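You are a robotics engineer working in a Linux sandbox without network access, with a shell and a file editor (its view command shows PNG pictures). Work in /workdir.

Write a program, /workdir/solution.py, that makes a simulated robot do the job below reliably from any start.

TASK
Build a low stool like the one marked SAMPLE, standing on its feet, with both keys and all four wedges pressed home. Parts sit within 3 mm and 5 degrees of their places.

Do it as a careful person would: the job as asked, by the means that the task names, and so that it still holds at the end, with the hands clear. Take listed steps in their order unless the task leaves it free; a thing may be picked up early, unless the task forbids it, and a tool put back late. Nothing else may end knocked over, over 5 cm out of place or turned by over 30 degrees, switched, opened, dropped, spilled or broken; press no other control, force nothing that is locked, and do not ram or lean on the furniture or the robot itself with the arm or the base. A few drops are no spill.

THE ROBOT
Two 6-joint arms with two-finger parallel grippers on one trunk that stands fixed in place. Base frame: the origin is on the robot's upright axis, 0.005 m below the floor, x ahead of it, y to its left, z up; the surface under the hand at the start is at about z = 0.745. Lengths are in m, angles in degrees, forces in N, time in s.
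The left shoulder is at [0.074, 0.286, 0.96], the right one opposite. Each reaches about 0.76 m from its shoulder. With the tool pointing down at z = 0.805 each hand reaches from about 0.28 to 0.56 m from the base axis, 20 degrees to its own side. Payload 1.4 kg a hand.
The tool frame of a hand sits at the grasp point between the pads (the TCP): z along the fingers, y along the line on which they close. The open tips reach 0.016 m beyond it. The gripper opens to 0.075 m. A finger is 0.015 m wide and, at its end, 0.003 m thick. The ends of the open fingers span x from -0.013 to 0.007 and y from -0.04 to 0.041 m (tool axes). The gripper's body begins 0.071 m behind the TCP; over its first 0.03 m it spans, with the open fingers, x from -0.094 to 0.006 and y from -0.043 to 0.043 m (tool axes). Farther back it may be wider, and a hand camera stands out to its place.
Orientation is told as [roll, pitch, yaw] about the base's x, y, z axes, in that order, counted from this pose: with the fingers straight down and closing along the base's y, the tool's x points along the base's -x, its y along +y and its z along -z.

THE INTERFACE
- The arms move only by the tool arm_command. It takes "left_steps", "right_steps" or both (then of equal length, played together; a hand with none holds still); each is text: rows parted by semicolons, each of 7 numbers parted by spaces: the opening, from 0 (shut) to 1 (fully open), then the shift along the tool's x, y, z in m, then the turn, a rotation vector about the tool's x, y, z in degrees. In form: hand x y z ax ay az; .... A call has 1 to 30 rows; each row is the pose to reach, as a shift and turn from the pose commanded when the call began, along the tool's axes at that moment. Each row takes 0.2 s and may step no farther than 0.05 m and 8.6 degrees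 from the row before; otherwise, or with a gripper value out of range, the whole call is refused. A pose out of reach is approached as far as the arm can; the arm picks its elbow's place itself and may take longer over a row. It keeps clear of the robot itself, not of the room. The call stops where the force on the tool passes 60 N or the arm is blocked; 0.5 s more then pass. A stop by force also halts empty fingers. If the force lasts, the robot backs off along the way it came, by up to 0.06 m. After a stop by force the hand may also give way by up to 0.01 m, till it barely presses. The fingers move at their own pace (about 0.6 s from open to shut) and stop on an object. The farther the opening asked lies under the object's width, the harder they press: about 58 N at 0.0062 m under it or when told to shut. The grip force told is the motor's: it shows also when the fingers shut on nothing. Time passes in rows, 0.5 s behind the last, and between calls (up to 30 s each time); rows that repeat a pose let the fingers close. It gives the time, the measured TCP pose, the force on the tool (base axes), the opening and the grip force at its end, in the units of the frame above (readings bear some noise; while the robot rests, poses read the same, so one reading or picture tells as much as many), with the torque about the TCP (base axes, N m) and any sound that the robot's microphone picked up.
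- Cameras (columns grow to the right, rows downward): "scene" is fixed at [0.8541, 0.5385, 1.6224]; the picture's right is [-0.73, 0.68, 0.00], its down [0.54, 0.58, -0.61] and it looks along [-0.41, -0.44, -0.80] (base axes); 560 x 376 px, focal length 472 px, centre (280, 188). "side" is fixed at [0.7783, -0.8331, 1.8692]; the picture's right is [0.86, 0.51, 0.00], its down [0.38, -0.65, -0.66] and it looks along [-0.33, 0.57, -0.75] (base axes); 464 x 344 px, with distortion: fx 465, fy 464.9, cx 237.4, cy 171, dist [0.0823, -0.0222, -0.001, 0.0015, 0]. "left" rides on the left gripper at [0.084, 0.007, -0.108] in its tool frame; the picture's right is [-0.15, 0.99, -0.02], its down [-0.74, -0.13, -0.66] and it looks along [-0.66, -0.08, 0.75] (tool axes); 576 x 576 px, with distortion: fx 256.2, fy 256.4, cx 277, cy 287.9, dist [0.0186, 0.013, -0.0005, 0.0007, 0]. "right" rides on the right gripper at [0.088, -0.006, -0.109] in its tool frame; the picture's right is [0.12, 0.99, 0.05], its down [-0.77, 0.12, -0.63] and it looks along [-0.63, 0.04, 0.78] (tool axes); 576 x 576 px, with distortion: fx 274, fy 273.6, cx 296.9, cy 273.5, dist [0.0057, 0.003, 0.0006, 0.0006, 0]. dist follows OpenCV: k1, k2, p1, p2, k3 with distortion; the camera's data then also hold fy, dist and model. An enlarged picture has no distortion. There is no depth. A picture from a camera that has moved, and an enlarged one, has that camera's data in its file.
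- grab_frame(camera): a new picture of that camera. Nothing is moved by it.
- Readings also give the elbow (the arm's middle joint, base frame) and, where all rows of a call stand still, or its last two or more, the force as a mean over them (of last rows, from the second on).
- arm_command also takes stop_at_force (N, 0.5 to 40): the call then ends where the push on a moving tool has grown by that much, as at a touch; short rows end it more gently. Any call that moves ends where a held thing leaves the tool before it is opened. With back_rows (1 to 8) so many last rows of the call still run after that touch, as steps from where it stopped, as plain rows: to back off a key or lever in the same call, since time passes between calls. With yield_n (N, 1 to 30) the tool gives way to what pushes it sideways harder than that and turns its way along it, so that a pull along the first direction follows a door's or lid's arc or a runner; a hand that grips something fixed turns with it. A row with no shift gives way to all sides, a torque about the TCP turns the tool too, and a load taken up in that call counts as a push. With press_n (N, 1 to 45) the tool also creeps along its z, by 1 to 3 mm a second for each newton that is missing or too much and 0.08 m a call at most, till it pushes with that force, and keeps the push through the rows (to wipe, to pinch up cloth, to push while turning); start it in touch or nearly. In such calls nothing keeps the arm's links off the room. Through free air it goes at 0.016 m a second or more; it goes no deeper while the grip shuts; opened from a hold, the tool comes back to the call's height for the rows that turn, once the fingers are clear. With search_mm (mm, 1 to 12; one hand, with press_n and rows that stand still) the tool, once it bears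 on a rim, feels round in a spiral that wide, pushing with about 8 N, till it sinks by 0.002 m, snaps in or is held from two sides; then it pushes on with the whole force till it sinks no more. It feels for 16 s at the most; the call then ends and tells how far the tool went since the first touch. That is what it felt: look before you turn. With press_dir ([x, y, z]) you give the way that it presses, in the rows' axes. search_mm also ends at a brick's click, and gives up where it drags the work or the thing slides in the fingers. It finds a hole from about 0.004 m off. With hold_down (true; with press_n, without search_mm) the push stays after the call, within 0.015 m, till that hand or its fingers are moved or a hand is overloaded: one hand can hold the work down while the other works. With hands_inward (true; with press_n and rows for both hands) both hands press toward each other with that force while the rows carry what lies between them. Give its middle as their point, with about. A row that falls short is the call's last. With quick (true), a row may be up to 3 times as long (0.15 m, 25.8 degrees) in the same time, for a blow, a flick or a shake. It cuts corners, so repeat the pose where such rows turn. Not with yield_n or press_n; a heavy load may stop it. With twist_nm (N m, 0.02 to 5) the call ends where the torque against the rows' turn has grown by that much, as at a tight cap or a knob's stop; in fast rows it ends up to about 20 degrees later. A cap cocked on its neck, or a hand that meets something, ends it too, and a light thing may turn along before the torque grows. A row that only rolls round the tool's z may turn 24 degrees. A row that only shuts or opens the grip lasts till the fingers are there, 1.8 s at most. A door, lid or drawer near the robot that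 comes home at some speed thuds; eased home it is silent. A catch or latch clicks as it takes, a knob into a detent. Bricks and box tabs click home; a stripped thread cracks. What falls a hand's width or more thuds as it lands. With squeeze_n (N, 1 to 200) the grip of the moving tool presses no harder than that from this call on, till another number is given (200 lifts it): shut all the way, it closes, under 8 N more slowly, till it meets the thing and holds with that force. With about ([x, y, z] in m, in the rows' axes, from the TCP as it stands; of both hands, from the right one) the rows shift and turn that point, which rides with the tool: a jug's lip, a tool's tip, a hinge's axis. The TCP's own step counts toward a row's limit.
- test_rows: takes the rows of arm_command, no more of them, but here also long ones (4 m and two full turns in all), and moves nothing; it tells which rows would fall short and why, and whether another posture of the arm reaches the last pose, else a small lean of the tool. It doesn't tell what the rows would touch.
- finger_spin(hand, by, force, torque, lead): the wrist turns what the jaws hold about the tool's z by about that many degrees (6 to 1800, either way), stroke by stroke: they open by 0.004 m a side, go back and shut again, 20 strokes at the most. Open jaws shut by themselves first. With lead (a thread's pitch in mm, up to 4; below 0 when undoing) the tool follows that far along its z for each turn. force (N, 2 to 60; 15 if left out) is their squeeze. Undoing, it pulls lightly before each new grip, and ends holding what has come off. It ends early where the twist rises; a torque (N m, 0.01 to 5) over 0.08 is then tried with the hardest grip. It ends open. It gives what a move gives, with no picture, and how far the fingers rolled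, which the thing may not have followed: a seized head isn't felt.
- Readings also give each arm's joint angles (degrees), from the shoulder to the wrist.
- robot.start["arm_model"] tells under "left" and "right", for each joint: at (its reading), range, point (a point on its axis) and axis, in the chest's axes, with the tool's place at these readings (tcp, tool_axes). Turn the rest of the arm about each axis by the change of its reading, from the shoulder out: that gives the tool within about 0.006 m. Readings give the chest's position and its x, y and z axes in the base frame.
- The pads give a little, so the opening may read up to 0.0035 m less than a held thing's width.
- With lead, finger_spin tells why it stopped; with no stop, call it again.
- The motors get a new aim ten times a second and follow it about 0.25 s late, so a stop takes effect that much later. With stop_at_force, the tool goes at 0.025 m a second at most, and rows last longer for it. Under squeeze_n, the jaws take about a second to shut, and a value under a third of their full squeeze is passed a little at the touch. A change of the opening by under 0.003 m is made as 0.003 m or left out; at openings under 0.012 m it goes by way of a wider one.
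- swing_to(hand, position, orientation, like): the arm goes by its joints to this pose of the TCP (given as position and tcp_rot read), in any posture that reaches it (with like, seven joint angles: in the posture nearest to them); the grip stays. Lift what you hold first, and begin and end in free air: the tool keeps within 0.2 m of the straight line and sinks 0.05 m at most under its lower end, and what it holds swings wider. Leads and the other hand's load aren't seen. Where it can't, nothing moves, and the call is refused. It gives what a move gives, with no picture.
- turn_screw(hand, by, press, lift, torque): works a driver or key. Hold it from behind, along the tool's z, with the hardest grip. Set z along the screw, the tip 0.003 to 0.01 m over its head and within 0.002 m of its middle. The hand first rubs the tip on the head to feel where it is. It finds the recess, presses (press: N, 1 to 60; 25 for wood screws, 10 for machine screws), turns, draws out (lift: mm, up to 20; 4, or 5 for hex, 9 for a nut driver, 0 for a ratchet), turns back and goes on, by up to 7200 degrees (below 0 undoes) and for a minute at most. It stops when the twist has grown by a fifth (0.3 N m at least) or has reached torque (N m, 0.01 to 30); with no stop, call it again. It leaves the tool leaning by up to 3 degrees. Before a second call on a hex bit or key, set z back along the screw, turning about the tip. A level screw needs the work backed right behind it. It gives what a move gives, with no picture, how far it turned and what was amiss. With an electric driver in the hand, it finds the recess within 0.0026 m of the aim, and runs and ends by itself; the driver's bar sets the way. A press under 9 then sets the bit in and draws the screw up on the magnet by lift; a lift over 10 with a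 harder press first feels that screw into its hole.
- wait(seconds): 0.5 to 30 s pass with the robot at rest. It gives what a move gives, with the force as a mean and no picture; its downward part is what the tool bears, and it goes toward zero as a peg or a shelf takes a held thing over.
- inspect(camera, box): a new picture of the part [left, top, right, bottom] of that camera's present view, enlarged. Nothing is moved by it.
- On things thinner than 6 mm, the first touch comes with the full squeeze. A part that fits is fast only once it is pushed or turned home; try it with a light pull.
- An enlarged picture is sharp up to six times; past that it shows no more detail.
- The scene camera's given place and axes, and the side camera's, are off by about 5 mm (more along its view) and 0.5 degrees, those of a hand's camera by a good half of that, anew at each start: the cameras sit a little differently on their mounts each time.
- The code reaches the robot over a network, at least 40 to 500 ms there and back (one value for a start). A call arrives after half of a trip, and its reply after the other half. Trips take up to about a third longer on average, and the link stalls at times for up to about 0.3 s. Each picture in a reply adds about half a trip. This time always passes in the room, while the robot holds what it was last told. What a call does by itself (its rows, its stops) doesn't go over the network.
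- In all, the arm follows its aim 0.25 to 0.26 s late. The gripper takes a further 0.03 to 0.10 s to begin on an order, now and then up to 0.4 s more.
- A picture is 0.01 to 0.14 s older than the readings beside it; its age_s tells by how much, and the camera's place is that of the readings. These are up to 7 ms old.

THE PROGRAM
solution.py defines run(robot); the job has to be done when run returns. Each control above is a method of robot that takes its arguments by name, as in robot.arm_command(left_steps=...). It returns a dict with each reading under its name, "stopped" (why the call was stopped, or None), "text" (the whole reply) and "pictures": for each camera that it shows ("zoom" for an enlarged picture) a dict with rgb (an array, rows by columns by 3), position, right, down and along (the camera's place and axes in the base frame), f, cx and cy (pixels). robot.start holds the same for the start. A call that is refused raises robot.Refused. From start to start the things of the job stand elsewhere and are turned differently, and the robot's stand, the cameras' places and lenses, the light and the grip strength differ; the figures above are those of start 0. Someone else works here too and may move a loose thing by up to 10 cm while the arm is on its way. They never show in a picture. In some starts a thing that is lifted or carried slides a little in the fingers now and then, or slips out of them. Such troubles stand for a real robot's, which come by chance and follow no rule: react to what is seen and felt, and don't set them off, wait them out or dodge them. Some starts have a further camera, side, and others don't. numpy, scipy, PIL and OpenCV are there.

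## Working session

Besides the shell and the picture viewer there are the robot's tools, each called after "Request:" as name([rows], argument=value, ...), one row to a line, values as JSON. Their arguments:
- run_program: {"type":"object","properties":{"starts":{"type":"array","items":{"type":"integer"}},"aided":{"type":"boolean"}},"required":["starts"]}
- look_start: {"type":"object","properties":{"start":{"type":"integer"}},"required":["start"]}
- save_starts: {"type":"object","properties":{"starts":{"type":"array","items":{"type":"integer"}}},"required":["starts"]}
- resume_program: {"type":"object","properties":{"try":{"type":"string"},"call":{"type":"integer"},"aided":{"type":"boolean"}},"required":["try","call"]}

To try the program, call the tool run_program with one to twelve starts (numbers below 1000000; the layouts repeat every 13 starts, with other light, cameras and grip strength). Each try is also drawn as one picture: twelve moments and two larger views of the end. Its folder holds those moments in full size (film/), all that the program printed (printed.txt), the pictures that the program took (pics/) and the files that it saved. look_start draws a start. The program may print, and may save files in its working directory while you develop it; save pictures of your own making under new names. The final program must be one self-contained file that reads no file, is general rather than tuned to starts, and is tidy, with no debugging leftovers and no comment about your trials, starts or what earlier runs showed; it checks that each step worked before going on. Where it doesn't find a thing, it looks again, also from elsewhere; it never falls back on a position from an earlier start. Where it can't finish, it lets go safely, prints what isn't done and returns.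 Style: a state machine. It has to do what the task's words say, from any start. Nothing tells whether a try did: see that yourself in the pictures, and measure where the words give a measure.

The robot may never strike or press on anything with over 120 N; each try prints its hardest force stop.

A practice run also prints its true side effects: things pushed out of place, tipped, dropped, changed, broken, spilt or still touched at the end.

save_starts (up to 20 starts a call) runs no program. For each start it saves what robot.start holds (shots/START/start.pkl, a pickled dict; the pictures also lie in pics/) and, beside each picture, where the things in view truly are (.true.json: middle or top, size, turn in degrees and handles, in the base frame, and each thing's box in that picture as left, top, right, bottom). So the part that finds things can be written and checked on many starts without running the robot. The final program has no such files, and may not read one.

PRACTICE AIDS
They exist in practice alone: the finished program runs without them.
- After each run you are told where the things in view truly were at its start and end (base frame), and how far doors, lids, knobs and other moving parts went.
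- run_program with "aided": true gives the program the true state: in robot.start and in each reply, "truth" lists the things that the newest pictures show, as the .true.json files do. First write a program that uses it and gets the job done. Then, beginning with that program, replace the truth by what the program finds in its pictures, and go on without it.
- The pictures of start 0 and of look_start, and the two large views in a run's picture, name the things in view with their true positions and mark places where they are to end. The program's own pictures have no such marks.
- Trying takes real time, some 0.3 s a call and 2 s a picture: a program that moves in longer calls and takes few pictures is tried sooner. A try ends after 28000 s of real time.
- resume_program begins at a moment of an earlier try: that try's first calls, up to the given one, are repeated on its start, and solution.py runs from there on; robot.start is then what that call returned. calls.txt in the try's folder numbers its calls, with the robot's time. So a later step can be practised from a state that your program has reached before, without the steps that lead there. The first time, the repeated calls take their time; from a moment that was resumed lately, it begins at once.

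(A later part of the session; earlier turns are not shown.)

```bash
cd /workdir && cat src/h_plan.py
```

```text
# ----------------------------------------------------------------------------
# Choosing grasps, the building site and places to put parts aside
# ----------------------------------------------------------------------------

PAD = np.array([0.0015, 0.0, 0.010])
SPARE = 66  # how many millimetres the first end is drawn out till the second one stands
MOVE = 2.5  # the cost of putting a part down and taking it up again
DETOURS = {**dict.fromkeys(LOOSE, MOVE), "key": 10 * MOVE}  # the same by kind: a key stands on its tip meanwhile


def both_ways(*values):
    return sorted({sign * value for value in values for sign in (1, -1)})


# For each kind: the axis on which the fingers close, the width there, and the pads' places with their costs.
PINCHES = {
    "foot": [(0, 42, [((0, y, 7), (y / 45) ** 2) for y in both_ways(0, 20, 40, 60)])],
    "board": [(1, 56, [((x, 0, 7), (x / 45) ** 2) for x in both_ways(0, 25, 50, 75, 120)])],
    "stretcher": [(1, 24, [((x, 0, 20), (x / 60) ** 2) for x in both_ways(0, 25, 50, 70, 125)])],
    "end": [(0, 20, [((0, y, 90), (y / 45) ** 2) for y in both_ways(0, 25, 48)]),
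            (1, 30, [((0, y, 121), 1.2) for y in both_ways(34)])],
    "key": [(1, 10, [((0, 0, 55), 0.0)]), (0, 16.5, [((0, 0, 57), 1.0)])],
    "wedge": [(0, 19, [((0, 0, 28), 0.0)]), (1, 6.6, [((0, 0, 31), 6.0)])],
}
# The same for parts that have fallen over.
FALLEN_PINCHES = {
    **PINCHES,
    "foot": [(2, 24, [((-11, y, 12), (y / 30) ** 2) for y in both_ways(0, 25, 50)]),
             (0, 42, [((0, y, 4), (y / 30) ** 2) for y in both_ways(0, 25, 50)])],
    "board": [(2, 18, [((x, 16, 9), (x / 30) ** 2) for x in both_ways(0, 25, 50, 75)])],
    "stretcher": [(2, 44, [((x, 8, 22), (x / 30) ** 2) for x in both_ways(0, 25, 50, 75)])],
    "end": [(0, 20, [((0, 52, z), (z / 45 - 1.2) ** 2) for z in (15, 54, 93)]),
            (1, 50.6, [((-3, y, z), 0.0) for y in both_ways(37.7) for z in (49, 59)]),
            (2, 56.6, [((-5, y, 10.3), 1.0) for y in both_ways(0, 4)]),
            (1, 70, [((0, 0, -8), 1.2)]), PINCHES["end"][1]],
}
TILTS = (-30, -15, 0, 8, 16, 24, 32, 40, 46, 52)
FLIPS = (np.eye(4), HALF_TURN)

# The degrees that the joints and the metres that the hand should have to spare: as a rule, and at a pinch.
Margin = collections.namedtuple("Margin", "leeway room")
MARGINS = Margin(2.5, 0.001), Margin(0.5, -0.0012)

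Grasps = collections.namedtuple("Grasps", "T width cost")
Plan = collections.namedtuple("Plan", "arm flip grasp width opening way")


@functools.lru_cache(maxsize=64)
def make_grasps(kind, scale, rest):
    """Tool poses in the frame of a part that rests in some way, with the widths between the pads and the costs."""
    found, fingers = [], {side: finger_shape(side) for side in (1, -1)}
    lie = lying_pose(SHAPES[kind], scale, RESTS[kind][rest])
    clear = 0.0023 if rest and kind in PINS else 0.0038

    def is_free(T, opening):
        jaws = (Solid(finger, 1.0, T[None] @ pose(side * opening / 2 * Y)) for side, finger in fingers.items())
        return all(clearances(jaw, [Solid(SHAPES[kind], scale, lie)], 0.002) > 0.0015 for jaw in jaws)

    for axis, width, places in (FALLEN_PINCHES if rest else PINCHES)[kind]:
        if abs(lie[2, axis]) < 0.5:
            for (point, cost), side, tilt in itertools.product(places, (0, 180), TILTS + (-38,) * (rest > 0)):
                yaw = side + 90 * (abs(lie[0, axis]) > 0.5)
                T = tool_pose(apply(lie, np.array(point) * scale / 1000), yaw, tilt) @ pose(-PAD)
                T = lifted(T, max(clear - apply(T, fingers[1].corners)[:, 2].min(), 0))
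                if not rest or (tilt < 50 and is_free(T, width * scale / 1000 + 0.012)):
                    found.append((inv(lie) @ T, width * scale / 1000, cost + (tilt / 32) ** 2))
    return Grasps(*(np.array([row[i] for row in found]).reshape(shape) for i, shape in enumerate(((-1, 4, 4), -1, -1))))


def make_pokes(kind):
    """Tool poses that put the shut fingertips on a key's or wedge's head; a key's height shows only from its side."""
    found = []
    for yaw, tilt, x in itertools.product((0, 90, 180, 270), TILTS, (0, -3, 3)):
        tip = (0.0015 + 0.0055 * np.sign(tilt), 0, 0.016)
        T = tool_pose((x / 1000, 0, 0), yaw, tilt) @ pose(np.negative(tip))
        found.append((T, 0.0, (x / 6) ** 2 + (tilt / 32) ** 2 + 20 * (kind == "key" and yaw in (0, 180))))
    return Grasps(*map(np.array, zip(*found)))


def make_touches():
    """Tool poses that put the lowest point of the shut fingertips on the origin, leaning in any way."""
    found = []
    for yaw, tilt, roll in itertools.product(range(0, 360, 20), range(-30, 46, 15), both_ways(0, 18, 36, 50)):
        T = tool_pose((0, 0, 0), yaw, tilt) @ pose(R=rot(X, roll))
        tip = (0.0015, 0, 0.016) - np.sign(T[2, :3].round(2)) * (0.0055, 0.0022, 0)
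        found.append((T @ pose(-tip), 0.0, (tilt ** 2 + roll ** 2) / 45 ** 2))
    return Grasps(*map(np.array, zip(*found)))


def make_clamps():
    """Tool poses that put the open fingers astride the origin, closing along x."""
    found = [(tool_pose((0, 0, 0), yaw, tilt) @ pose(-PAD), 0.056, (tilt / 32) ** 2)
             for yaw in (90, 270) for tilt in TILTS]
    return Grasps(*map(np.array, zip(*found)))


class Slot:
    """A place in the stool, in millimetres, with the offsets along which its part comes and the slot that hosts it."""

    def __init__(self, kind, place, *offsets, lean=0.0, host=None):
        self.kind, self.place, self.offsets, self.part = kind, np.array(place, float), np.array(offsets, float), None
        self.lean, self.host, self.pushes, self.limit, self.driven = lean, host, 0, 0.0, False

    def home(self, scale):
        return pose(self.place * scale / 1000, rot(Y, self.lean))

    def way(self, scale):
        return np.array([self.home(scale) @ pose(offset * scale / 1000) for offset in self.offsets])


def make_slots():
    """The stool's places in the order of building."""
    feet = [Slot("foot", (x, 0, 0), (0, 0, 40), (0, 0, 0)) for x in (-95, 95)]
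    first = Slot("end", (-95, 0, 24), (0, 0, 35), (0, 0, 0), host=feet[0])
    stretcher = Slot("stretcher", (0, 0, 56), (6, 0, 10), (-SPARE, 0, 0))
    second = Slot("end", (95, 0, 24), (0, 0, 35), (-24, 0, 0), (0, 0, 0), host=feet[1])
    keys = [Slot("key", (109.8 * side, 0, 59.6), (0, 0, 44), (0, 0, 24), lean=3.6 * side, host=stretcher)
            for side in (-1, 1)]
    boards = [Slot("board", (0, y, 134), (0, 0, 32), (0, 0, 0)) for y in (-34, 34)]
    wedges = [Slot("wedge", (end.place[0], y, 138), (0, 0, 24), (0, 0, 6), host=end)
              for end in (first, second) for y in (-34, 34)]
    return [*feet, first, stretcher, second, *keys, *boards, *wedges]


# Where the slots stand in that order. The threaded ones are filled while the first end is held.
FIRST, STRETCHER, SECOND = 2, 3, 4
FEET, FRAME, THREADED, KEYS, WEDGES = slice(2), slice(5), slice(3, 5), slice(5, 7), slice(9, 13)


def flat_poses(x, y, z, yaw):
    poses = np.tile(np.eye(4), (len(x), 1, 1))
    poses[:, :3, :3] = Rotation.from_rotvec(np.outer(yaw, Z), degrees=True).as_matrix()
    poses[:, 0, 3], poses[:, 1, 3], poses[:, 2, 3] = x, y, z
    return poses


def is_on_end(kind, T):
    """Whether a part at a pose stands on its tip or stub, as it does in its rack."""
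    return kind not in LOOSE and tilt_of(T) < 45


def way_down(spot):
    return np.array([lifted(spot, 0.04), spot])


def cheapest(poses, costs, count):
    """Yield the cheapest of some poses with a finite cost, leaving out those close to one that came before."""
    tried = []
    for T in poses[np.argsort(costs)[:np.isfinite(costs).sum()]]:
        if len(tried) < count and not any(is_near(T, other, 0.025, 15) for other in tried):
            tried.append(T)
            yield T


def patch(low, high):
    """Points that cover a rectangle on the bench."""
    x, y = np.meshgrid(*(np.linspace(a, b, int((b - a) / 0.015) + 2) for a, b in zip(low[:2], high[:2])))
    return np.column_stack([x.ravel(), y.ravel(), np.zeros(x.size)])


def plan_gaps(points, poses, solids):
    """For each pose, how far the points stay from some solids as seen from above."""
    cell, origin = 0.002, WORK_AREA[0] - 0.2
    grid = np.ones(((WORK_AREA[1] + 0.2 - origin) / cell).astype(int)[::-1], np.uint8)
    for shape, size, T in solids:
        corners = (apply(T, shape.corners * size)[:, :2] - origin) / cell
        cv2.fillConvexPoly(grid, cv2.convexHull(corners.round().astype(np.int32)), 0)
    moved = points @ poses[:, :2, :3].transpose(0, 2, 1) + poses[:, None, :2, 3]
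    return lookup(cv2.distanceTransform(grid, cv2.DIST_L2, 5), (moved - origin) / cell).min(1) * cell


class Planner:
    def __init__(self, rig, parts, slots, edge):
        self.rig, self.scene, self.parts, self.slots, self.edge = rig, rig.scene, parts, slots, edge
        racked = np.mean([part.world()[:3, 3] for part in parts if part.kind not in LOOSE], axis=0)
        self.holder, self.builder = (rig.arms[hand] for hand in (HANDS if racked[1] < 0 else HANDS[::-1]))
        across = [apply(inv(edge) @ T, shape.corners * size)[:, 0] for shape, size, T in rig.things()]
        self.span = np.concatenate(across).min() - 0.03, np.concatenate(across).max() + 0.08
        self.stool = self.scene.add(Node("stool", rig.bench, np.eye(4)), 0, 0)
        self.holding, self.visited = [], []

    @property
    def site(self):
        return self.stool.world()

    def grasps(self, kind, T=WORLD):
        return make_grasps(kind, round(self.scene.scale, 3), rest_of(kind, T))

    def solid(self, kind, T):
        return Solid(SHAPES[kind], self.scene.scale, T)

    def arms_for(self, kind):
        return [self.builder] if kind in ("end", "stretcher") else [self.builder, self.holder]

    # -- grasps --------------------------------------------------------------

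    def opening_for(self, arm, start, grasp, width, obstacles, margin):
        """How far to open the fingers to come down freely on a grasp, or None."""
        path = inverse(arm.hand, np.array([lifted(start @ grasp, h) for h in (0, 0.012, 0.025, 0.045)]))
        for slack in (0.02, 0.012):
            opening = min(width + slack, FULL_OPENING)
            if self.rig.room(arm, path, opening, obstacles, limit=0.003).min() > 0.0015 + margin.room / 2:
                return opening
        return None

    def crossing(self, arm, tools):
        """An infinite cost for the tool poses at which the builder would reach past the hand on the first end."""
        end = apply(self.site, (self.slots[FIRST].place - SPARE * X) * self.scene.scale / 1000)
        beyond = np.cross(end - arm.shoulder, tools[..., :3, 3] - arm.shoulder)[..., 2] * arm.side < 0
        return np.where(beyond & (arm is self.builder), np.inf, 0.0)

    def choose(self, kind, start, way, arms, obstacles, wary=(), margin=MARGINS[0], flips=FLIPS):
        """The easiest plan to take a part, either way round, from a pose along a way; None if there is none.

        The arm stays clear of the obstacles, and well clear of the wary ones."""
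        grasps, options = self.grasps(kind, start), []
        for arm, flip in itertools.product(arms, flips):
            tools = np.array([start, lifted(start, 0.045), *way @ flip])[:, None] @ grasps.T
            strains = arm.strain(tools, margin.leeway) + (self.crossing(arm, tools) if wary else 0)
            costs = grasps.cost + strains[:2].max(0) + strains[2:].max(0)
            options += [(cost, arm, flip, flip @ T, width)
                        for cost, T, width in zip(costs, grasps.T, grasps.width) if np.isfinite(cost)]
        best, around = (np.inf, None), [*obstacles, *wary, self.solid(kind, start)]
        for cost, arm, flip, grasp, width in sorted(options, key=lambda option: option[0])[:150]:
            path = inverse(arm.hand, way @ grasp)
            if cost < best[0] and self.rig.room(arm, path, width + 0.008, obstacles, limit=0.002).min() > margin.room:
                opening = self.opening_for(arm, start @ flip, grasp, width, around, margin)
                gap = min(clearances(body, wary, 0.05).min() for body, _ in arm.bodies(path, width + 0.02))
                if opening and gap > 0.009 + 3 * margin.room and cost + 40 * (0.05 - gap) < best[0]:
                    best = cost + 40 * (0.05 - gap), Plan(arm, flip, grasp, width, opening, way)
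        return best[1]

    def approach(self, grasps, way, obstacles):
        """The easiest plan for an empty hand to follow a way in one of some poses."""
        for margin in MARGINS:
            strains = {arm: arm.strain(way[:, None] @ grasps.T, margin.leeway).max(0) for arm in self.rig.free_arms()}
            options = [(cost + strain, arm, T, width) for arm in strains
                       for strain, T, width, cost in zip(strains[arm], *grasps) if np.isfinite(strain)]
            for _, arm, T, width in sorted(options, key=lambda option: option[0]):
                path = inverse(arm.hand, way @ T)
                if self.rig.room(arm, path, width, obstacles, limit=0.003).min() > 0.0015 + margin.room:
                    return Plan(arm, np.eye(4), T, width, width, way)
        raise Setback("no hand can get at a key or wedge")

    def hand_costs(self, arm, grasps, poses, obstacles, slack):
        """The costs of grasps, infinite where the hand alone would touch obstacles at one of a part's poses."""
        costs = grasps.cost.copy()
        for width in np.unique(grasps.width):
            own = np.flatnonzero(grasps.width == width)
            for body, extra in arm.hand_bodies((poses[:, None] @ grasps.T[own]).reshape(-1, 4, 4), width + slack):
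                gaps = np.minimum(clearances(body, obstacles, 0.006), heights(body) - self.rig.floor()) - extra
                costs[own[gaps.reshape(len(poses), -1).min(0) < 0.0015]] = np.inf
        return costs

    def taking_costs(self, arm, kind, start, obstacles):
        """The costs of each grasp on a part that lies at a pose among obstacles."""
        grasps, poses = self.grasps(kind, start), np.array([start, lifted(start, 0.02), lifted(start, 0.045)])
        return (self.hand_costs(arm, grasps, poses, obstacles + [self.solid(kind, start)], 0.012)
                + arm.strain(poses[::2, None] @ grasps.T).max(0))

    @staticmethod
    def lying_costs(arm, grasps, spots):
        """The costs of each grasp on a part at each of some free spots."""
        return grasps.cost + np.maximum(*(arm.strain(lifted(spots, h)[:, None] @ grasps.T) for h in (0, 0.045)))

    def twins(self, kind):
        """For each grasp, the one that it becomes when the part is turned by half a turn."""
        T = self.grasps(kind).T
        return np.abs((HALF_TURN @ T)[:, None] - T).sum((2, 3)).argmin(1)

    # -- the stages of the job, as they should come --------------------------

    def built(self, slot, site):
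        """The solids of the stool just before a slot is filled."""
        scale, count = self.scene.scale, self.slots.index(slot)
< truncated lines 278-429 >
...Points in a part's frame that cover what it covers of the bench at a pose."""
        R = resting(kind, T)
        corners = SHAPES[kind].corners @ R.T * self.scene.scale
        return patch(corners.min(0), corners.max(0)) @ R

    def is_on_site(self, kind, T):
        return plan_gaps(self.footprint(kind, T), T[None], [self.zone_solid()])[0] < 0.012

    def is_in_the_way(self, part):
        """Whether a part lies or leans on another thing, or lies on the site without being a foot."""
        kind, T = part.kind, part.world()
        lean, height = tilt_of(T @ pose(R=resting(kind, T).T)), heights(self.solid(kind, T[None]))[0] - self.rig.floor()
        return lean > 5 or height > 0.005 or (kind != "foot" and self.is_on_site(kind, T))

    def is_ready(self, part, T, layout, slots):
        """Whether a part lying at a pose is off the site and can later be taken from there to any of some slots."""
        return not self.is_on_site(part.kind, T) and all(self.delivery(part, T, slot, layout) for slot in slots)

    def unready(self, layout):
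        """The boards and the stretcher that have to be moved before the first end is stood up."""
        return [part for part, T in layout.items() if part.kind in ("board", "stretcher") and not self.slots[FIRST].part
                and not self.is_ready(part, T, layout, self.goals(part.kind))]

    def next_move(self, layout, placed):
        """The next (part, slot or None, plan) that clears the site or sets a foot on it; None if there is none."""
        unready = sorted(self.unready(layout), key=lambda part: part.kind != "stretcher")
        for part in unready:
            plan = self.aside(part, layout, self.goals(part.kind))
            if plan:
                return part, None, plan
        feet = [part for part in layout if part.kind == "foot" and part not in placed]
        for part in unready + feet:
            plan = self.tug(part, layout)
            if plan:
                return part, None, plan
        slots = [slot for slot in self.slots[FEET] if slot not in placed.values()]
        for slot, part in itertools.product(slots, feet):
            way, others = self.site @ slot.way(self.scene.scale), self.waiting(self.slots[0], layout, part)
            if clearances(self.solid("foot", way[-1:]), others, 0.01)[0] > 0.008:
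                plan = self.choose("foot", layout[part], way, self.rig.free_arms(), others, self.rig.busy())
                if plan:
                    return part, slot, plan
        for part in feet:
            plan = self.aside(part, layout, slots)
            if plan:
                return part, None, plan
        return None

    def is_fresh(self, kind, poses):
        """For each pose, whether no part of a kind has been put about there before."""
        fresh = np.ones(len(poses), bool)
        for T in (T for other, T in self.visited if other == kind):
            fresh &= np.abs((poses - T) * (1, 1, 1, 10)).max((1, 2)) > 0.3
        return fresh

    def free_spots(self, kind, T, others):
        """Poses on the bench for a part lying as it does at a pose, with their crowding and their gap to the site."""
        lie = lying_pose(SHAPES[kind], self.scene.scale, resting(kind, T))
        x, y, yaw = np.random.default_rng(2).uniform((0.2, -0.75, 0), (0.7, 0.75, 360), (12000, 3)).T
        spots, outline = flat_poses(x, y, self.rig.floor(), yaw) @ lie, self.footprint(kind, T)
        room = np.minimum(plan_gaps(outline, spots, others), self.on_bench(outline, spots) + 0.005)
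        free = np.flatnonzero(room > 0.018)[:2500]
        spots, room = (values[free[self.is_fresh(kind, spots[free])]] for values in (spots, room))
        return spots, 0.05 / np.minimum(room, 0.08), plan_gaps(outline, spots, [self.zone_solid()])

    def parking(self, arm):
        """A free place on which a hand can set its load down as it lay; failing that, the one that it came from."""
        part = arm.load
        spots, crowding, off_site = self.free_spots(part.kind, arm.source, self.rig.things() + self.rig.partner(arm))
        tools = spots @ inv(part.T)
        costs = crowding + (off_site < 0.02) + np.maximum(arm.strain(tools), arm.strain(lifted(tools, 0.04)))
        usable = (index for index in np.argsort(costs)[:100] if np.isfinite(costs[index]))
        return next((spots[index] for index in usable if self.is_passable(arm, spots[[index]])), arm.source)

    def is_passable(self, arm, way):
        """Whether a hand can take its load along a way as it holds it now."""
        tools = way @ inv(arm.load.T)
        return (arm.leeway(tools).min() > -1
                and self.rig.room(arm, inverse(arm.hand, tools), arm.gripped, self.rig.things()).min() > -0.003)

    def aside(self, part, layout, slots):
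        """A plan that puts a part where it can later be taken to its slot, or a step nearer to that."""
        scale, kind, start = self.scene.scale, part.kind, layout[part]
        grasps, arms = self.grasps(kind, start), self.rig.free_arms()
        if not len(grasps.T) or (is_on_end(kind, start) and kind != "key"):
            return None
        others, margin = self.waiting(self.slots[0], layout, part), MARGINS[rest_of(kind, start) > 0]
        spots, crowding, off_site = self.free_spots(kind, start, others)
        lying = {arm: self.lying_costs(arm, grasps, spots) for arm in self.rig.arms.values()}
        bring = np.min([(lying[arm] + self.taking_costs(arm, kind, start, others)).min(1) for arm in arms], axis=0)
        onward = []
        for slot in slots:
            wary = self.holding * (slot in self.slots[THREADED])
            around, options = self.built(slot, self.site) + wary, []
            for arm, flip in itertools.product(self.arms_for(kind), FLIPS):
                way = self.site @ slot.way(scale) @ flip
                placing = self.hand_costs(arm, grasps, way, around, 0.008) + arm.strain(way[:, None] @ grasps.T).max(0)
                taking = lying[arm] + (self.crossing(arm, spots[:, None] @ grasps.T) if wary else 0)
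                options.append((taking + placing).min(1))
            onward.append(np.min(options, axis=0))
        if kind == "foot":
            later = np.min(onward, axis=0) + crowding
        else:
            nearness = np.where(off_site > 0.022, 0.05 / np.maximum(off_site, 0.01), np.inf)
            later = np.max(onward, axis=0) + crowding + nearness
        by_grasp = {}

        def leads_on(spot):
            if not by_grasp:
                return kind == "foot" or self.is_ready(part, spot, layout, slots)
            return any(np.isfinite(self.taking_costs(arm, kind, spot, others) + by_grasp[arm]).any() for arm in arms)

        for _ in range(4):
            costs = bring + later
            for spot in filter(leads_on, cheapest(spots, costs, 30)):
                plan = self.choose(kind, start, way_down(spot), arms, others, self.rig.busy(), margin)
                if plan:
                    return plan
            later = np.where(np.isfinite(costs), np.inf, later)
            by_grasp = {arm: (lying[arm] + later[:, None]).min(0, initial=np.inf) for arm in arms}
            later = np.min([(lying[arm] + by_grasp[arm]).min(1) for arm in arms], axis=0)
            later += crowding + MOVE * (off_site < 0.022)
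        return None

    def rolled_ways(self, kind, start, others, roll):
        """Ways that set a part down rolled by some degrees toward its next face, and each arm's costs per grasp."""
        grasps, arms = self.grasps(kind, start), self.rig.free_arms()
        rest = rest_of(kind, start)
        before, after = (pose(R=RESTS[kind][rest - back]) for back in (0, (roll > 0) * (rest if kind in PINS else 1)))
        spots, crowding, off_site = self.free_spots(kind, after, others)
        onward = np.min([self.lying_costs(arm, self.grasps(kind, after), spots).min(1) for arm in arms], axis=0)
        spots = spots @ inv(after) @ blend(before, after, roll / 90)
        spots = lifted(spots, self.rig.floor() + 0.001 - heights(self.solid(kind, spots)).min(initial=1))
        ways = spots[:, None] @ np.array([pose(0.045 * before[2, :3]), np.eye(4)])
        return ways, {arm: (onward + crowding + MOVE * (off_site < 0.03))[:, None]
                      + self.hand_costs(arm, grasps, spots[:1], [], 0.002)
                      + arm.strain(ways[:, :, None] @ grasps.T).max(1) for arm in arms}

    def tipping(self, part, layout, rolls):
        """A plan that rolls a part by one of some angles; failing that, one that lays it where it can be rolled."""
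        kind, start, others = part.kind, layout[part], self.waiting(self.slots[0], layout, part)
        rolling, later = {}, 0.0
        for roll in (*rolls, 0):
            ways, placing = self.rolled_ways(kind, start, others, roll)
            if roll:
                rolling = {arm: costs.min(0) for arm, costs in placing.items()}
            else:
                later = np.min([(placing[arm] + rolling[arm]).min(1, initial=40) for arm in placing], axis=0)
            options = []
            for arm in placing:
                costs = (self.taking_costs(arm, kind, start, others) + placing[arm]).min(1) + later
                options += [(cost, arm, way) for cost, way in zip(costs, ways) if np.isfinite(cost)]
            if DEBUG: print('  tip options',roll,len(options),np.sort([o[0] for o in options])[:5])
            for _, arm, way in sorted(options, key=lambda option: option[0])[:60]:
                plan = self.choose(kind, start, way, [arm], others, self.rig.busy(), MARGINS[1], FLIPS[:1])
                if plan:
                    return plan
        return None

    def is_cornered(self, part, layout):
        """Whether no free hand can take a part squarely as it lies."""
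        others = self.waiting(self.slots[0], layout, part)
        return not any(np.isfinite(self.taking_costs(arm, part.kind, layout[part], others)).any()
                       for arm in self.rig.free_arms())

    def tug(self, part, layout):
        """For a part that no hand can take squarely: a plan to take it askew, so that the closing fingers turn it."""
        if not self.is_cornered(part, layout):
            return None
        kind, start, arms = part.kind, layout[part], self.rig.free_arms()
        grasps, others = self.grasps(kind, start), self.waiting(self.slots[0], layout, part)
        options = []
        for arm, skew, (grasp, width, cost) in itertools.product(arms, both_ways(10, 20, 30), zip(*grasps)):
            pivot = apply(start @ grasp, PAD)
            swung = np.array([pose(pivot, rot(Z, share * skew)) @ pose(-pivot) @ start for share in (0.3, 0.65, 1)])
            strain = arm.strain(np.array([swung[-1], lifted(swung[-1], 0.045)]) @ grasp).max()
            if np.isfinite(strain):
                options.append((cost + strain + (skew / 20) ** 2, arm, swung, grasp, width))
        for _, arm, swung, grasp, width in sorted(options, key=lambda option: option[0]):
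            path = inverse(arm.hand, np.array([lifted(swung[-1] @ grasp, h) for h in (0, 0.012, 0.025, 0.045)]))
            if (self.rig.room(arm, path, FULL_OPENING, others + [self.solid(kind, start)], limit=0.003).min() > 0.002
                    and clearances(self.solid(kind, swung), others, 0.01).min() > 0.006):
                inward = unit((arm.shoulder - start[:3, 3]) * (1, 1, 0))
                spots = np.array([shifted(swung[-1], pull * inward) for pull in (0.06, 0.03, 0.0)])
                free = ((clearances(self.solid(kind, spots), others, 0.02) > 0.018)
                        & (self.on_bench(self.footprint(kind, start), spots) > 0))
                spot = spots[free.argmax() if free.any() else -1]
                return Plan(arm, inv(start) @ swung[-1], grasp, width, FULL_OPENING, way_down(spot))
        return None

    def shift(self, part, layout, slots):
        """A plan that brings a part a step nearer to some slots; for a lying key that may mean standing it up."""
        plan = self.aside(part, layout, slots) or self.tug(part, layout)
        if plan is None and part.kind == "key" and not is_on_end("key", layout[part]):
            return self.tipping(part, layout, (90,))
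        return plan

    def crown(self, kind, T):
        """A point on top of a part at a pose, near its middle but well off its holes."""
        shape, scale = SHAPES[kind], self.scene.scale
        eye, reach = apply(T, shape.middle * scale) + Z, min(shape.radius / 10, 0.007)
        for offset in sorted(itertools.product(both_ways(0, 0.025, 0.05), repeat=2), key=np.linalg.norm):
            rays = (*offset, -1) + reach * np.array([0 * X, X, -X, Y, -Y])
            depths = shape.cast(apply(inv(T), eye) / scale, rays @ T[:3, :3] / scale)[0]
            if depths.max() < depths.min() + 0.01:
                return eye + depths[0] * rays[0]
        raise Setback("the %s offers no face to the fingertips" % kind)

    def drag(self, part):
        """For a part that no hand can take at all: a plan to draw it into the open under the shut fingertips."""
        rig, kind, start = self.rig, part.kind, part.world()
        others, outline, arms = rig.things([part]), self.footprint(kind, start), rig.free_arms()
        touches, crown, options = make_touches(), pose(self.crown(kind, start)), []
        touching = {arm: self.hand_costs(arm, touches, crown[None], others, 0.0) for arm in arms}
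        tools = inv(start) @ crown @ touches.T
        for heading, count in itertools.product(range(0, 360, 15), (4, 7, 11, 16)):
            way = np.array([shifted(start, 0.01 * step * rot(Z, heading) @ self.edge[:3, 0]) for step in range(count)])
            gaps, inside = clearances(self.solid(kind, way), others, 0.003), self.on_bench(outline, way)
            fall = crown[2, 3] - rig.ground(crown[:3, 3] + (way[-1] - start)[:3, 3])
            free = gaps.min() > gaps[0] - 0.002 and inside[-1] > min(inside[0] - 0.001, 0.01)
            if free and (fall < 0.08 or kind not in PINS) and self.is_fresh(kind, way)[-1]:
                taking = min(self.taking_costs(arm, kind, way[-1], others).min(initial=np.inf) for arm in arms)
                reach = min(math.dist(way[-1, :2, 3], arm.shoulder[:2]) for arm in arms)
                room = min(plan_gaps(outline, way[-1:], others)[0], 0.05)
                afterward = min(taking, 4 + 20 * max(reach, 0.4)) + 0.1 / (room + 0.005)
                for arm in arms:
                    costs = afterward + 0.08 * count + touching[arm] + arm.strain(way[[0, -1], None] @ tools).max(0)
                    options += [(cost, arm, T, way) for cost, T in zip(costs, tools) if np.isfinite(cost)]
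        for _, arm, T, way in sorted(options, key=lambda option: option[0]):
            paths = (inverse(arm.hand, poses @ T) for poses in (way_down(way[-1]), way, lifted(way, 0.012)))
            if all(rig.room(arm, path, 0.0, others, limit=0.003).min() > 0.002 for path in paths):
                return Plan(arm, np.eye(4), T, 0.0, 0.0, way)
        return None
```

```bash
cd /workdir && sed -n 276,432p src/h_plan.py
```

```text
        """The solids of the stool just before a slot is filled."""
        scale, count = self.scene.scale, self.slots.index(slot)
        drawn = pose(-SPARE * scale / 1000 * X) if count in (STRETCHER, SECOND) else np.eye(4)
        return [self.solid(other.kind, site @ (drawn if other.place[0] <= 0 else np.eye(4)) @ other.home(scale))
                for other in self.slots[:count]]

    def supply(self, kind, parts):
        """The parts of a kind in the order of their use, which begins on the holder's side."""
        shoulder = self.holder.links[0].T
        return sorted((part for part in parts if part.kind == kind), key=lambda part: distance(part.world(), shoulder))

    def waiting(self, slot, layout, part=None):
        """The solids around the stool just before a slot is filled, with the parts lying as a layout tells."""
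        count = self.slots.index(slot)
        kinds = {other.kind for other in self.slots[count:]}
        gone = [other.part for other in self.slots[:count]] + [part]
        return self.rig.things(self.parts) + [self.solid(other.kind, T) for other, T in layout.items()
                                              if other.kind in kinds and other not in gone]

    def hold(self, slot, end, shift, obstacles, margin=MARGINS[0]):
        """A plan to bring an end from where it stands to its slot, shifted along the stool by some millimetres."""
        scale = self.scene.scale
        goal = self.site @ slot.home(scale) @ pose(shift * scale / 1000 * X)
        arm = self.holder if slot is self.slots[FIRST] else self.builder
        return self.choose("end", end, np.array([end, goal]), [arm], obstacles, (), margin, FLIPS[:1])

    def delivery(self, part, start, slot, layout, margin=MARGINS[0]):
        """A plan that would take a part from a pose into a slot when its turn comes, or None."""
        scale = self.scene.scale
        obstacles = self.waiting(slot, layout, part) + self.built(slot, self.site)
        way = self.site @ slot.way(scale)
        wary = self.holding if slot in self.slots[THREADED] else []
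        return self.choose(part.kind, start, way, self.arms_for(part.kind), obstacles, wary, margin)

    # -- the site ------------------------------------------------------------

    def zone(self):
        """The rectangle, in the stool's frame, that building needs."""
        return np.array([(-141 - SPARE, -82, 0), (130, 82, 100)]) * self.scene.scale / 1000

    def on_bench(self, points, poses):
        """For each pose, how far the points lie within the bench's known part."""
        local = inv(self.edge) @ poses
        x, y = np.moveaxis(points @ local[:, :2, :3].transpose(0, 2, 1) + local[:, None, :2, 3], 2, 0)
        return np.minimum.reduce([y, x - self.span[0], self.span[1] - x]).min(1)

    def sites(self, layout):
        """The easiest poses for the stool, judged by the arms' reach."""
        scale, floor = self.scene.scale, self.rig.floor()
        grid = np.meshgrid(np.arange(0.2, 0.65, 0.015), np.arange(-0.3, 0.31, 0.015), np.arange(0, 360, 10))
        x, y, yaw = (axis.ravel() for axis in grid)
        sites = flat_poses(x, y, floor, yaw)
        feet = np.vstack([patch(*np.array([(x - 21, -82), (x + 21, 82)]) * scale / 1000) for x in (-95 - SPARE, 95)])
        sites = sites[self.on_bench(feet, sites) > 0]
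        fixed = self.rig.things([part for part in self.parts if part.kind in LOOSE])
        room = np.minimum(self.on_bench(feet, sites) + 0.012, plan_gaps(patch(*self.zone()), sites, fixed))
        sites, costs = sites[room > 0.015], 0.05 / room[room > 0.015]

        def reach(arm, tools, own):
            """At each site, the least cost among some sequences of tool poses."""
            usable = np.flatnonzero(np.isfinite(own))
            totals = [(own[usable] + arm.strain(part[:, None, None] @ tools[:, usable]).max(1)).min(1, initial=np.inf)
                      for part in np.array_split(sites, len(sites) // 300 + 1)]
            return np.concatenate(totals)

        origin = pose(floor * Z)
        for slot in sorted(self.slots, key=lambda slot: -slot.place[2]):
            grasps, way = self.grasps(slot.kind), slot.way(scale)
            tools, kin = way[[0, -1], None] @ grasps.T, self.supply(slot.kind, layout)
            if slot.kind not in LOOSE:
                kin = kin[[other for other in self.slots if other.kind == slot.kind].index(slot):]
            around = {part: T for part, T in layout.items() if part in kin or part.kind != slot.kind}
            options = []
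            for arm in self.arms_for(slot.kind):
                placing = self.hand_costs(arm, grasps, origin @ way, self.built(slot, origin), 0.008)
                taking = np.min([self.taking_costs(arm, slot.kind, layout[part], self.waiting(slot, around, part))
                                 for part in (kin if slot.kind in LOOSE else kin[:1])], axis=0)
                taking = np.minimum(taking, taking[self.twins(slot.kind)]) - grasps.cost
                options.append(reach(arm, tools, placing + np.minimum(taking, DETOURS.get(slot.kind, np.inf))))
            costs = costs + np.min(options, axis=0)
            if slot is self.slots[FIRST]:
                way = np.array([lifted(way[-1], 0.045), shifted(way[-1], -SPARE * scale / 1000 * X)])
                costs += reach(self.holder, way[:, None] @ grasps.T, grasps.cost)
            if slot.kind == "key":
                head = apply(slot.home(scale), SHAPES["key"].high * Z * scale)
                pokes, way = make_pokes("key"), np.array([pose(head + height * Z) for height in (0.045, 0)])
                own = self.hand_costs(self.builder, pokes, origin @ way, self.built(slot, origin), 0.0)
                costs += np.min([reach(arm, way[:, None] @ pokes.T, own) for arm in self.rig.arms.values()], axis=0)
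            sites, costs = sites[np.isfinite(costs)], costs[np.isfinite(costs)]
            if DEBUG>1: print("   ",slot.kind,slot.place,len(sites))
            if not len(sites):
                return []
        for part, T in layout.items():
            if part.kind in ("board", "stretcher"):
                costs += MOVE * (plan_gaps(patch(*self.zone()), sites, [self.solid(part.kind, T)]) < 0.02)
        if DEBUG: print('sites',len(sites),np.sort(costs)[:5])
        return cheapest(sites, costs, 40)

    def choose_site(self):
        """Settle on the easiest site at which the whole job can be played through; tell whether there is one."""
        layout = {part: part.world() for part in self.parts}
        options = itertools.product(MARGINS, self.sites(layout))
        verdicts = (self.can_clear(dict(layout)) for margin, site in options if self.can_build(site, layout, margin))
        return any(itertools.islice(verdicts, 12))

    def can_build(self, site, layout, margin):
        """Take a site, and tell whether the racked parts can be built in there; at a pinch, keys change hands."""
        self.stool.T = lifted(site, -self.rig.floor())
        first, racked = self.slots[FIRST], {part: T for part, T in layout.items() if part.kind not in LOOSE}
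        hold = self.hold(first, site @ first.home(self.scene.scale), -SPARE, self.waiting(first, racked), margin)
        if hold is None:
            return False
        self.holding = self.holder.solids(inverse(self.holder.hand, hold.way[-1] @ hold.grasp), hold.width)

        def can_go(part, slot):
            return (self.delivery(part, racked[part], slot, racked, margin)
                    or (margin is MARGINS[-1] and self.aside(part, racked, [slot])))

        for slot in self.slots:
            if slot.kind not in LOOSE:
                part = next((part for part in self.supply(slot.kind, racked) if can_go(part, slot)), None)
                if DEBUG and not part: print('  no delivery',slot.kind,slot.place)
                if part is None:
                    return False
                del racked[part]
        return True

    def can_clear(self, layout):
        """Whether the feet can be set on the site, and the other loose parts be laid ready."""
        placed = {}
        for _ in range(12):
            if len(placed) == 2 and not self.unready(layout):
                return True
            move = self.next_move(layout, placed)
            if move is None:
                if DEBUG: print('  stuck',[p.kind for p in self.unready(layout)],len(placed))
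                return False
            part, slot, plan = move
            layout[part] = plan.way[-1]
            if DEBUG: print('  move',part.kind,plan.arm.hand,'slot' if slot else 'aside',plan.way[-1][:2,3].round(2),round(yaw_of(plan.way[-1])),'tilt',round(180-tilt_of(plan.grasp)),'at',apply(plan.grasp,PAD)*1000); getattr(self,'log',[]).append((part,plan.way[-1]))
            if slot:
                placed[part] = slot
        return False

    # -- readying the loose parts --------------------------------------------

    def zone_solid(self):
        return Solid(Shape([box(*(self.zone().T.ravel() * 1000))], creases=False), 1.0, self.site)

    def goals(self, kind):
        return [slot for slot in self.slots if slot.kind == kind and slot.part is None]

    def footprint(self, kind, T):
        """Points in a part's frame that cover what it covers of the bench at a pose."""
        R = resting(kind, T)
        corners = SHAPES[kind].corners @ R.T * self.scene.scale
        return patch(corners.min(0), corners.max(0)) @ R
```

```bash
cd /workdir && sed -n 1,470p src/j_job.py
```

```text
# ----------------------------------------------------------------------------
# The job
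# ----------------------------------------------------------------------------

# Where the left hand looks round, as x, y, z, yaw and tilt; the right one mirrors it.
TOUR = ((0.38, 0.2, 0.96, 0, 0), (0.38, 0.2, 0.96, 100, -20), (0.3, 0.2, 0.96, 40, 45), (0.3, 0.2, 0.96, -80, 45),
        (0.46, 0.2, 0.96, -120, -20))
# For keys and wedges: how far the hole's rim lies above their place, and the axis along which they fit closely.
HOLES = {"key": (33.4, Y), "wedge": (14, X)}
# The rests from which a part can't be built in, with the degrees by which a hand may roll it toward the next one.
ROLLS = {("foot", 2): (70, 67), ("foot", 1): (55, 45), ("end", 2): (55, 45), ("board", 1): (55, 45),
         ("stretcher", 1): (70, 67), ("key", 1): (90,)}
# How many states may pass without progress; a setback counts as several.
PATIENCE, SETBACK = 140, 5


class Job:
    """A state machine: each state is a method that returns the next one."""

    def __init__(self, robot):
        self.rig = Rig(robot)
        self.scene = self.rig.scene
        self.finder = Finder(self.rig)
        self.hands = Hands(self.rig)
        self.parts, self.slots = self.finder.parts, make_slots()
        self.planner = self.suspect = None
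        self.lost, self.searched, self.refound = {}, [], set()
        self.surveyed = self.sited = self.levelled = self.threaded = False
        self.closings = self.progress = self.stalled = 0

    def run(self, state):
        """Go from state to state. Whatever fails leads to recovery, and a long lack of progress to giving up."""
        while state:
            if DEBUG: DEBUG.state(self, state)
            try:
                state = state()
            except Exception as setback:
                print("Setback in %s: %s" % (state.__name__, setback))
                if DEBUG: DEBUG.setback(self, setback)
                state, self.suspect = self.recover, getattr(setback, "thing", None)
                self.stalled += SETBACK
            progress = sum(bool(slot.part) + slot.driven for slot in self.slots) + self.sited + self.threaded
            self.stalled = 0 if progress > self.progress else self.stalled + 1
            self.progress = max(progress, self.progress)
            if state and self.stalled > PATIENCE:
                return self.give_up()

    def next_step(self):
        """Check the work so far and choose what to do."""
        if not self.surveyed:
            return self.survey
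        self.rig.heard = ""
        self.take_stock()
        slots, slot, arm = self.slots, self.next_slot(), self.carrier()
        if self.finder.missing():
            return self.search
        if self.planner is None:
            return self.measure_bench
        if self.overturned() and not arm:
            return self.tip_part
        if not self.sited:
            return self.choose_site
        if arm:
            fitting = {"end": self.set_end, "stretcher": self.fit_stretcher, "board": self.lay_board,
                       "key": self.start_pin, "wedge": self.start_pin}
            usable = arm.load.kind == slot.kind and arm.fumbles < 3 and self.planner.is_passable(arm, self.way(slot))
            return fitting.get(slot.kind, self.park) if usable else self.park
        if self.weary_arms():
            return self.change_grip
        if self.litter():
            return self.clear_litter
        if self.strayed_feet():
            return self.reclaim_feet
        if slot in slots[FEET] or self.planner.unready(self.layout()):
            return self.clear_site
        if slots[FIRST].part and not self.threaded:
            if self.planner.holder.load is None:
                return self.bring_near if slot in slots[THREADED] else self.hold_first_end
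            if slots[STRETCHER].part and not self.levelled:
                return self.level_stretcher
            if slots[SECOND].part:
                return self.thread_second_end
        if self.proud_pins():
            return self.drive_key if self.proud_pins()[0].kind == "key" else self.drive_wedge
        if self.threaded and self.frame_is_open():
            return self.close_frame
        return self.fetch_part if slot else self.inspect_stool

    # -- where things are and belong -----------------------------------------

    def layout(self):
        return {part: part.world() for part in self.parts}

    def loose_parts(self):
        """The parts that are neither in a rack, nor in a hand, nor in the closed frame."""
        return [part for part in self.parts if part.parent is self.rig.bench]

    def next_slot(self):
        return next((slot for slot in self.slots if slot.part is None), None)

    def slot_of(self, part):
        return next((slot for slot in self.slots if slot.part is part), None)

    def carrier(self):
        """The arm that holds a part which isn't built in yet."""
        return next((arm for arm in self.rig.arms.values() if arm.load and not self.slot_of(arm.load)), None)

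    def home(self, slot, host=None):
        """A slot's pose at the site or, more closely, on the part that fills another slot."""
        scale = self.scene.scale
        return (self.planner.site if host is None else host.part.world() @ inv(host.home(scale))) @ slot.home(scale)

    def seat(self, slot):
        return self.home(slot, slot.host)

    def way(self, slot):
        return self.seat(slot) @ inv(slot.home(self.scene.scale)) @ slot.way(self.scene.scale)

    def upright(self, slot, x=0.0, height=0.0):
        """A slot's pose at the site, shifted along the stool and upward."""
        return self.home(slot) @ self.hands.mm(x, 0, height)

    @staticmethod
    def offset(part, T):
        """Where a part is against a pose, in that pose's axes."""
        return (inv(T) @ part.world())[:3, 3]

    # -- taking stock --------------------------------------------------------

    def survey(self):
        """Find all things with the fixed cameras, then let each hand look round and learn where it truly is."""
        rig, hands, finder = self.rig, self.hands, self.finder
        for arm in rig.arms.values():
            hands.rest(arm, 0)
        views = [rig.picture(name) for name in (*rig.fixed_cameras, *HANDS)]
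        for view in views[:len(rig.fixed_cameras)]:
            finder.find(view)
        hands.compare(views)
        for view in views:
            finder.find(view)
        for arm in rig.arms.values():
            for x, y, z, yaw, tilt in TOUR:
                rig.travel(arm, tool_pose((x, y * arm.side, z), yaw * arm.side, tilt))
                view = rig.picture(arm.hand)
                hands.compare([view])
                finder.find(view)
            hands.rest(arm)
        self.surveyed = True
        return self.next_step

    def take_stock(self):
        """See with the fixed cameras whether the larger things are where they were."""
        def gone(report):
            return [node for node, (share, weight) in report.items() if share < 0.3 and weight > 15]

        views = [self.rig.picture(name) for name in self.rig.fixed_cameras]
        shifted_things = gone(self.hands.compare(views))
        if shifted_things:
            standing = [node for node in shifted_things if self.rig.bench in node.chain()]
            for node in gone(self.hands.compare(views, standing, 30)):
                self.lose(node)

    def lose(self, part):
        """Mark a part as missing, unless a hand or the closed frame has it."""
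        held = [arm.load for arm in self.rig.arms.values()] + list(self.hands.towed)
        framed = [slot.part for slot in self.slots[FRAME] if self.threaded]
        if part in self.parts and part.shape and part not in held + framed:
            if DEBUG: print('!! lost',part.kind,'[%d]'%self.rig.robot.n)
            self.lost[part] = part.parent, part.world()
            self.finder.show(part, False)

    def refile(self, part, parent, last):
        """A part found again keeps its slot only if it is about where it was; one that fell into its hole fills it."""
        if not self.slot_of(part) and self.is_in_hole(part):
            slot, parent = self.next_slot(), self.planner.stool
            slot.part, last = part, pose(part.world()[:3, 3], self.seat(slot)[:3, :3])
        T = min((part.world() @ flip for flip in FLIPS), key=lambda twin: angle_between(twin, last))
        slot, stayed = self.slot_of(part), is_near(T, last, 0.012, 15)
        if DEBUG: print('!! found',part.kind,'moved %.0f turned %.0f'%(1000*distance(T,last),angle_between(T,last)),'up',T[2,:3]*100,'low %.0f'%(1000*(heights(self.scene.solid(part,T[None]))[0]-self.rig.floor())),'[%d]'%self.rig.robot.n)
        if slot and (stayed or len(self.scene.family(part)) > 1):
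            part.parent, part.T = parent, inv(parent.world()) @ T
        elif slot:
            slot.part, slot.pushes, slot.driven = None, 0, False
            self.hands.towed = {foot: end for foot, end in self.hands.towed.items() if end is not part}

    def search(self):
        """Look for a missing thing with all cameras, then from nearer: where it was, where wood shows, and anywhere."""
        rig, hands, finder = self.rig, self.hands, self.finder
        thing = finder.missing()[0]
        shape = SHAPES[thing.kind]
        for arm in rig.free_arms():
            hands.rest(arm)
        views = [rig.picture(name) for name in (*rig.fixed_cameras, *HANDS)]
        hands.compare(views)
        for view in views:
            self.spot(view)
        last, known = apply(thing.world(), shape.middle * self.scene.scale), thing in self.lost
        spots = [(0.7, np.r_[rig.random.uniform((0.3, -0.5), (0.7, 0.6)), rig.floor()])]
        spots += [(0.0 if self.slot_of(thing) else 0.12, last)] * known
        for _ in range(4):
            if thing.shape:
                break
            spots += [(math.dist(point[:2], last[:2]) if known else -area, point)
                      for view in views for area, point in finder.stray_wood(view, thing.kind)]
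            self.searched.append(min(spots, key=self.search_cost)[1])
            if DEBUG: print('  spot',self.searched[-1]*1000,'of',len(spots))
            views = self.search_near(thing, self.searched[-1], 0.08 + 2 * shape.radius)
        for part in [part for part in self.lost if part.shape]:
            self.refile(part, *self.lost.pop(part))
            self.refound.add(part)
        if thing.shape is None:
            raise Setback("the %s can't be found" % thing.kind)
        self.searched = []
        self.check_neighbours(thing)
        return self.next_step

    def search_cost(self, spot):
        """A spot, given as (cost, point), becomes less likely with each search round it."""
        return spot[0] + 0.4 * sum(math.dist(spot[1], point) < 0.05 for point in self.searched)

    def check_neighbours(self, thing):
        """See whether a thing that has moved has pushed the loose parts beside it."""
        hands, middle = self.hands, self.hands.middle(thing)
        near = [part for part in self.loose_parts()
                if part is not thing and part.shape and math.dist(hands.middle(part), middle) < 0.18]
        views = hands.pictures([], middle, 0.35) if near else []
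        report = hands.compare(views, near, 15) if views else {}
        for part in near:
            if is_amiss(report, part):
                self.lose(part)

    def spot(self, view):
        """Look for the missing things in a view, and closely at each lost part that turns up on its own."""
        hands, sought = self.hands, [part for part in self.lost if part.shape is None]
        self.finder.find(view, self.lost)
        for part in sought:
            if part.shape and part.parent is self.rig.bench and self.scene.family(part) == [part]:
                views = hands.pictures([], hands.middle(part), 3 * part.shape.radius) or [view]
                self.finder.confirm(part, views)
                hands.compare(views)

    def search_near(self, thing, point, span):
        """Look for a thing round a point from several sides; return the hands' wide views."""
        outlines, views, wide = {}, [], []
        for views in self.hands.look_round(point, span):
            self.hands.compare(views)
            self.spot(views[0])
            if thing.shape:
                break
            outlines.update({tuple(view.camera.world()[:3, 3].round(1)): view.frozen() for view in views})
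            wide.append(views[0].frozen())
        if thing.shape is None and thing in self.parts and views:
            self.finder.find_fallen(thing, list(outlines.values()), views, point)
            if thing.shape:
                self.hands.compare(views, [thing])
        return wide

    # -- setbacks ------------------------------------------------------------

    def recover(self):
        self.levelled = False
        for arm in self.rig.arms.values():
            self.free_hand(arm)
        if self.closings:
            self.hands.unsettle(self.planner.stool, 5)
        self.lose(self.suspect)
        return self.next_step

    def free_hand(self, arm):
        """Find out what a hand still holds, and get it clear of the work."""
        rig, hands, part = self.rig, self.hands, arm.load
        rig.relax(arm)
        held = arm.width > arm.gripped - 0.004
        if part is None:
            if rig.room(arm, [arm.joints()], arm.width, rig.things())[0] < 0.015:
                hands.withdraw(arm)
        elif part.kind in PINS and (self.slot_of(part) or (held and self.has_entered(arm))):
            self.leave_pin(arm)
        elif held:
            hands.back_out(arm)
        else:
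            hands.let_slip(arm)
            self.lose(part)
            hands.withdraw(arm)

    def park(self):
        """Set a load down that can't be used as it is held."""
        arm = self.carrier()
        part = arm.load
        self.hands.shed(arm, self.planner.parking(arm))
        self.lose(part)
        return self.next_step

    def give_up(self):
        """Let go of everything safely and tell what isn't done."""
        def let_go(arm):
            if arm is self.carrier():
                self.hands.shed(arm, self.planner.parking(arm))
            elif arm.load:
                (self.leave_pin if arm.load.kind in PINS else self.leave_end)(arm)

        def retire(arm):
            if arm.load is None:
                self.hands.rest(arm)

        for step, arm in itertools.product((self.free_hand, let_go, let_go, retire), self.rig.arms.values()):
            try:
                step(arm)
            except Exception as setback:
                print("Setback in letting go: %s" % setback)
        self.report()

    def report(self):
        def is_off(slot):
            T = self.home(slot, self.slots[STRETCHER]) if self.threaded else self.home(slot)
            return not is_near(slot.part.world(), T, 0.003, 5)

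        faults = {"not found": self.finder.missing(),
                  "not built in": [slot for slot in self.slots if slot.part is None],
                  "not pressed home": self.proud_pins(),
                  "not in its place": [slot for slot in self.slots if slot.part and is_off(slot)]}
        lines = ["%s: %s" % (fault, ", ".join(thing.kind for thing in things))
                 for fault, things in faults.items() if things]
        print("Not done; %s." % "; ".join(lines) if lines else "Done: the stool is built.")

    # -- bringing parts ------------------------------------------------------

    def measure_bench(self):
        edge = self.finder.near_edge([self.rig.picture(name) for name in self.rig.fixed_cameras])
        self.planner = Planner(self.rig, self.parts, self.slots, edge)
        return self.tip_part if self.overturned() else self.choose_site

    def move(self, part, plan):
        """Move a part on the bench, noting where to, so that no later plan goes round in a circle."""
        self.hands.move(part, plan)
        self.planner.visited.append((part.kind, plan.way[-1]))

    def overturned(self):
        return [part for part in self.loose_parts() if (part.kind, rest_of(part.kind, part.world())) in ROLLS]

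    def tip_part(self):
        """Roll a part that lies on a wrong face onto the next one, with both hands free for that."""
        planner, part = self.planner, self.overturned()[0]
        if planner.holder.load:
            self.leave_end(planner.holder)
        rolls = ROLLS[part.kind, rest_of(part.kind, part.world())]
        plan = planner.tipping(part, self.layout(), rolls) or planner.tug(part, self.layout())
        if plan is None:
            return self.drag_part
        self.move(part, plan)
        return self.next_step

    def cornered(self):
        """The larger parts on the bench that no hand can take as they lie."""
        loose = [part for part in self.parts if part.kind in LOOSE and not self.slot_of(part)]
        return [part for part in loose if self.planner.is_cornered(part, self.layout())]

    def try_dragging(self, part):
        plan = None if is_on_end(part.kind, part.world()) else self.planner.drag(part)
        if plan:
            self.hands.drag(part, plan)
            self.planner.visited.append((part.kind, plan.way[-1]))
            self.lose(part)
        return plan is not None

    def drag_part(self):
        """Draw a part that no hand can take into the open."""
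        parts = self.overturned() or self.cornered() + self.supply(self.next_slot())
        if not any(map(self.try_dragging, parts)):
            raise Setback("no %s can be brought to its place" % parts[0].kind)
        return self.next_step

    def choose_site(self):
        self.sited = self.planner.choose_site()
        if not self.sited and not self.cornered():
            raise Setback("there is no place to build the stool")
        return self.clear_site if self.sited else self.drag_part

    def clear_site(self):
        """Move one part off the site or one foot onto it."""
        feet = self.slots[FEET]
        move = self.planner.next_move(self.layout(), {slot.part: slot for slot in feet if slot.part})
        if move is None:
            if not self.slots[FIRST].part:
                self.sited, feet[0].part, feet[1].part = False, None, None
            if self.cornered():
                return self.drag_part
            raise Setback("the site can't be cleared")
        part, slot, plan = move
        self.move(part, plan)
        if slot and distance(part.world(), plan.way[-1]) < 0.008:
            slot.part = part
        return self.next_step

    def litter(self):
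        """The parts that have turned up on the site or on top of other things."""
        return [part for part in self.loose_parts()
                if part in self.refound and not self.slot_of(part) and self.planner.is_in_the_way(part)]

    def clear_litter(self):
        """Put such a part aside or draw it into the open; one that no hand can get at has to wait."""
        planner, part = self.planner, self.litter()[0]
        plan = planner.shift(part, self.layout(), planner.goals(part.kind)[:1])
        if plan:
            self.move(part, plan)
        elif planner.holder.load:
            self.leave_end(planner.holder)
        elif not self.try_dragging(part):
            self.refound.remove(part)
        return self.next_step

    def strayed_feet(self):
        """The slots whose foot has been pushed off its place before its end came."""
        bare = [end.host for end in (self.slots[FIRST], self.slots[SECOND]) if end.host.part and not end.part]
        return [slot for slot in bare if not is_near(slot.part.world(), self.home(slot), 0.015, 12)]

    def reclaim_feet(self):
        for slot in self.strayed_feet():
            slot.part = None
        return self.clear_site

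    def supply(self, slot):
        return self.planner.supply(slot.kind, [part for part in self.parts if not self.slot_of(part)])

    def fetch_part(self):
        """Fetch a part that can go straight into the next slot."""
        rig, planner, slot = self.rig, self.planner, self.next_slot()
        way, arms = self.way(slot), planner.arms_for(slot.kind)
        for margin, part in itertools.product(MARGINS, self.supply(slot)):
            plan = planner.choose(slot.kind, part.world(), way, arms, rig.things([part]), rig.busy(), margin)
            if plan:
                self.hands.fetch(part, plan)
                return self.next_step
        return self.shift_part

    def shift_part(self):
        """No part can go straight into the next slot: move one toward a place from which it can."""
        planner, slot = self.planner, self.next_slot()
        if slot is self.slots[STRETCHER] and planner.holder.load:
            self.leave_end(planner.holder)
        for part in self.supply(slot):
            plan = planner.shift(part, self.layout(), [slot])
            if plan:
                self.move(part, plan)
                return self.next_step
        if planner.holder.load is None:
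            return self.drag_part
        self.leave_end(planner.holder)
        return self.shift_part

    # -- the frame -----------------------------------------------------------

    def set_end(self):
        """Lower an end into its foot. The builder keeps hold of the second one, if it has it by its faces."""
        hands, slot, arm = self.hands, self.next_slot(), self.carrier()
        end, foot = arm.load, slot.host.part

        def home(height=0):
            return self.seat(slot) @ hands.mm(0, 0, height)

        hands.carry(arm, home(38), [foot])
        for _ in range(3):
            hands.line_up(arm, lambda: home(22), [foot], home()[:3, 3])
            hands.bring(arm, home(10), step=0.003)
            if self.offset(end, home())[2] < 0.0135:
                hands.bring(arm, home(1.5), step=0.005)
                hands.unsettle(foot, 1)
                hands.watch([arm], [end, foot])
```

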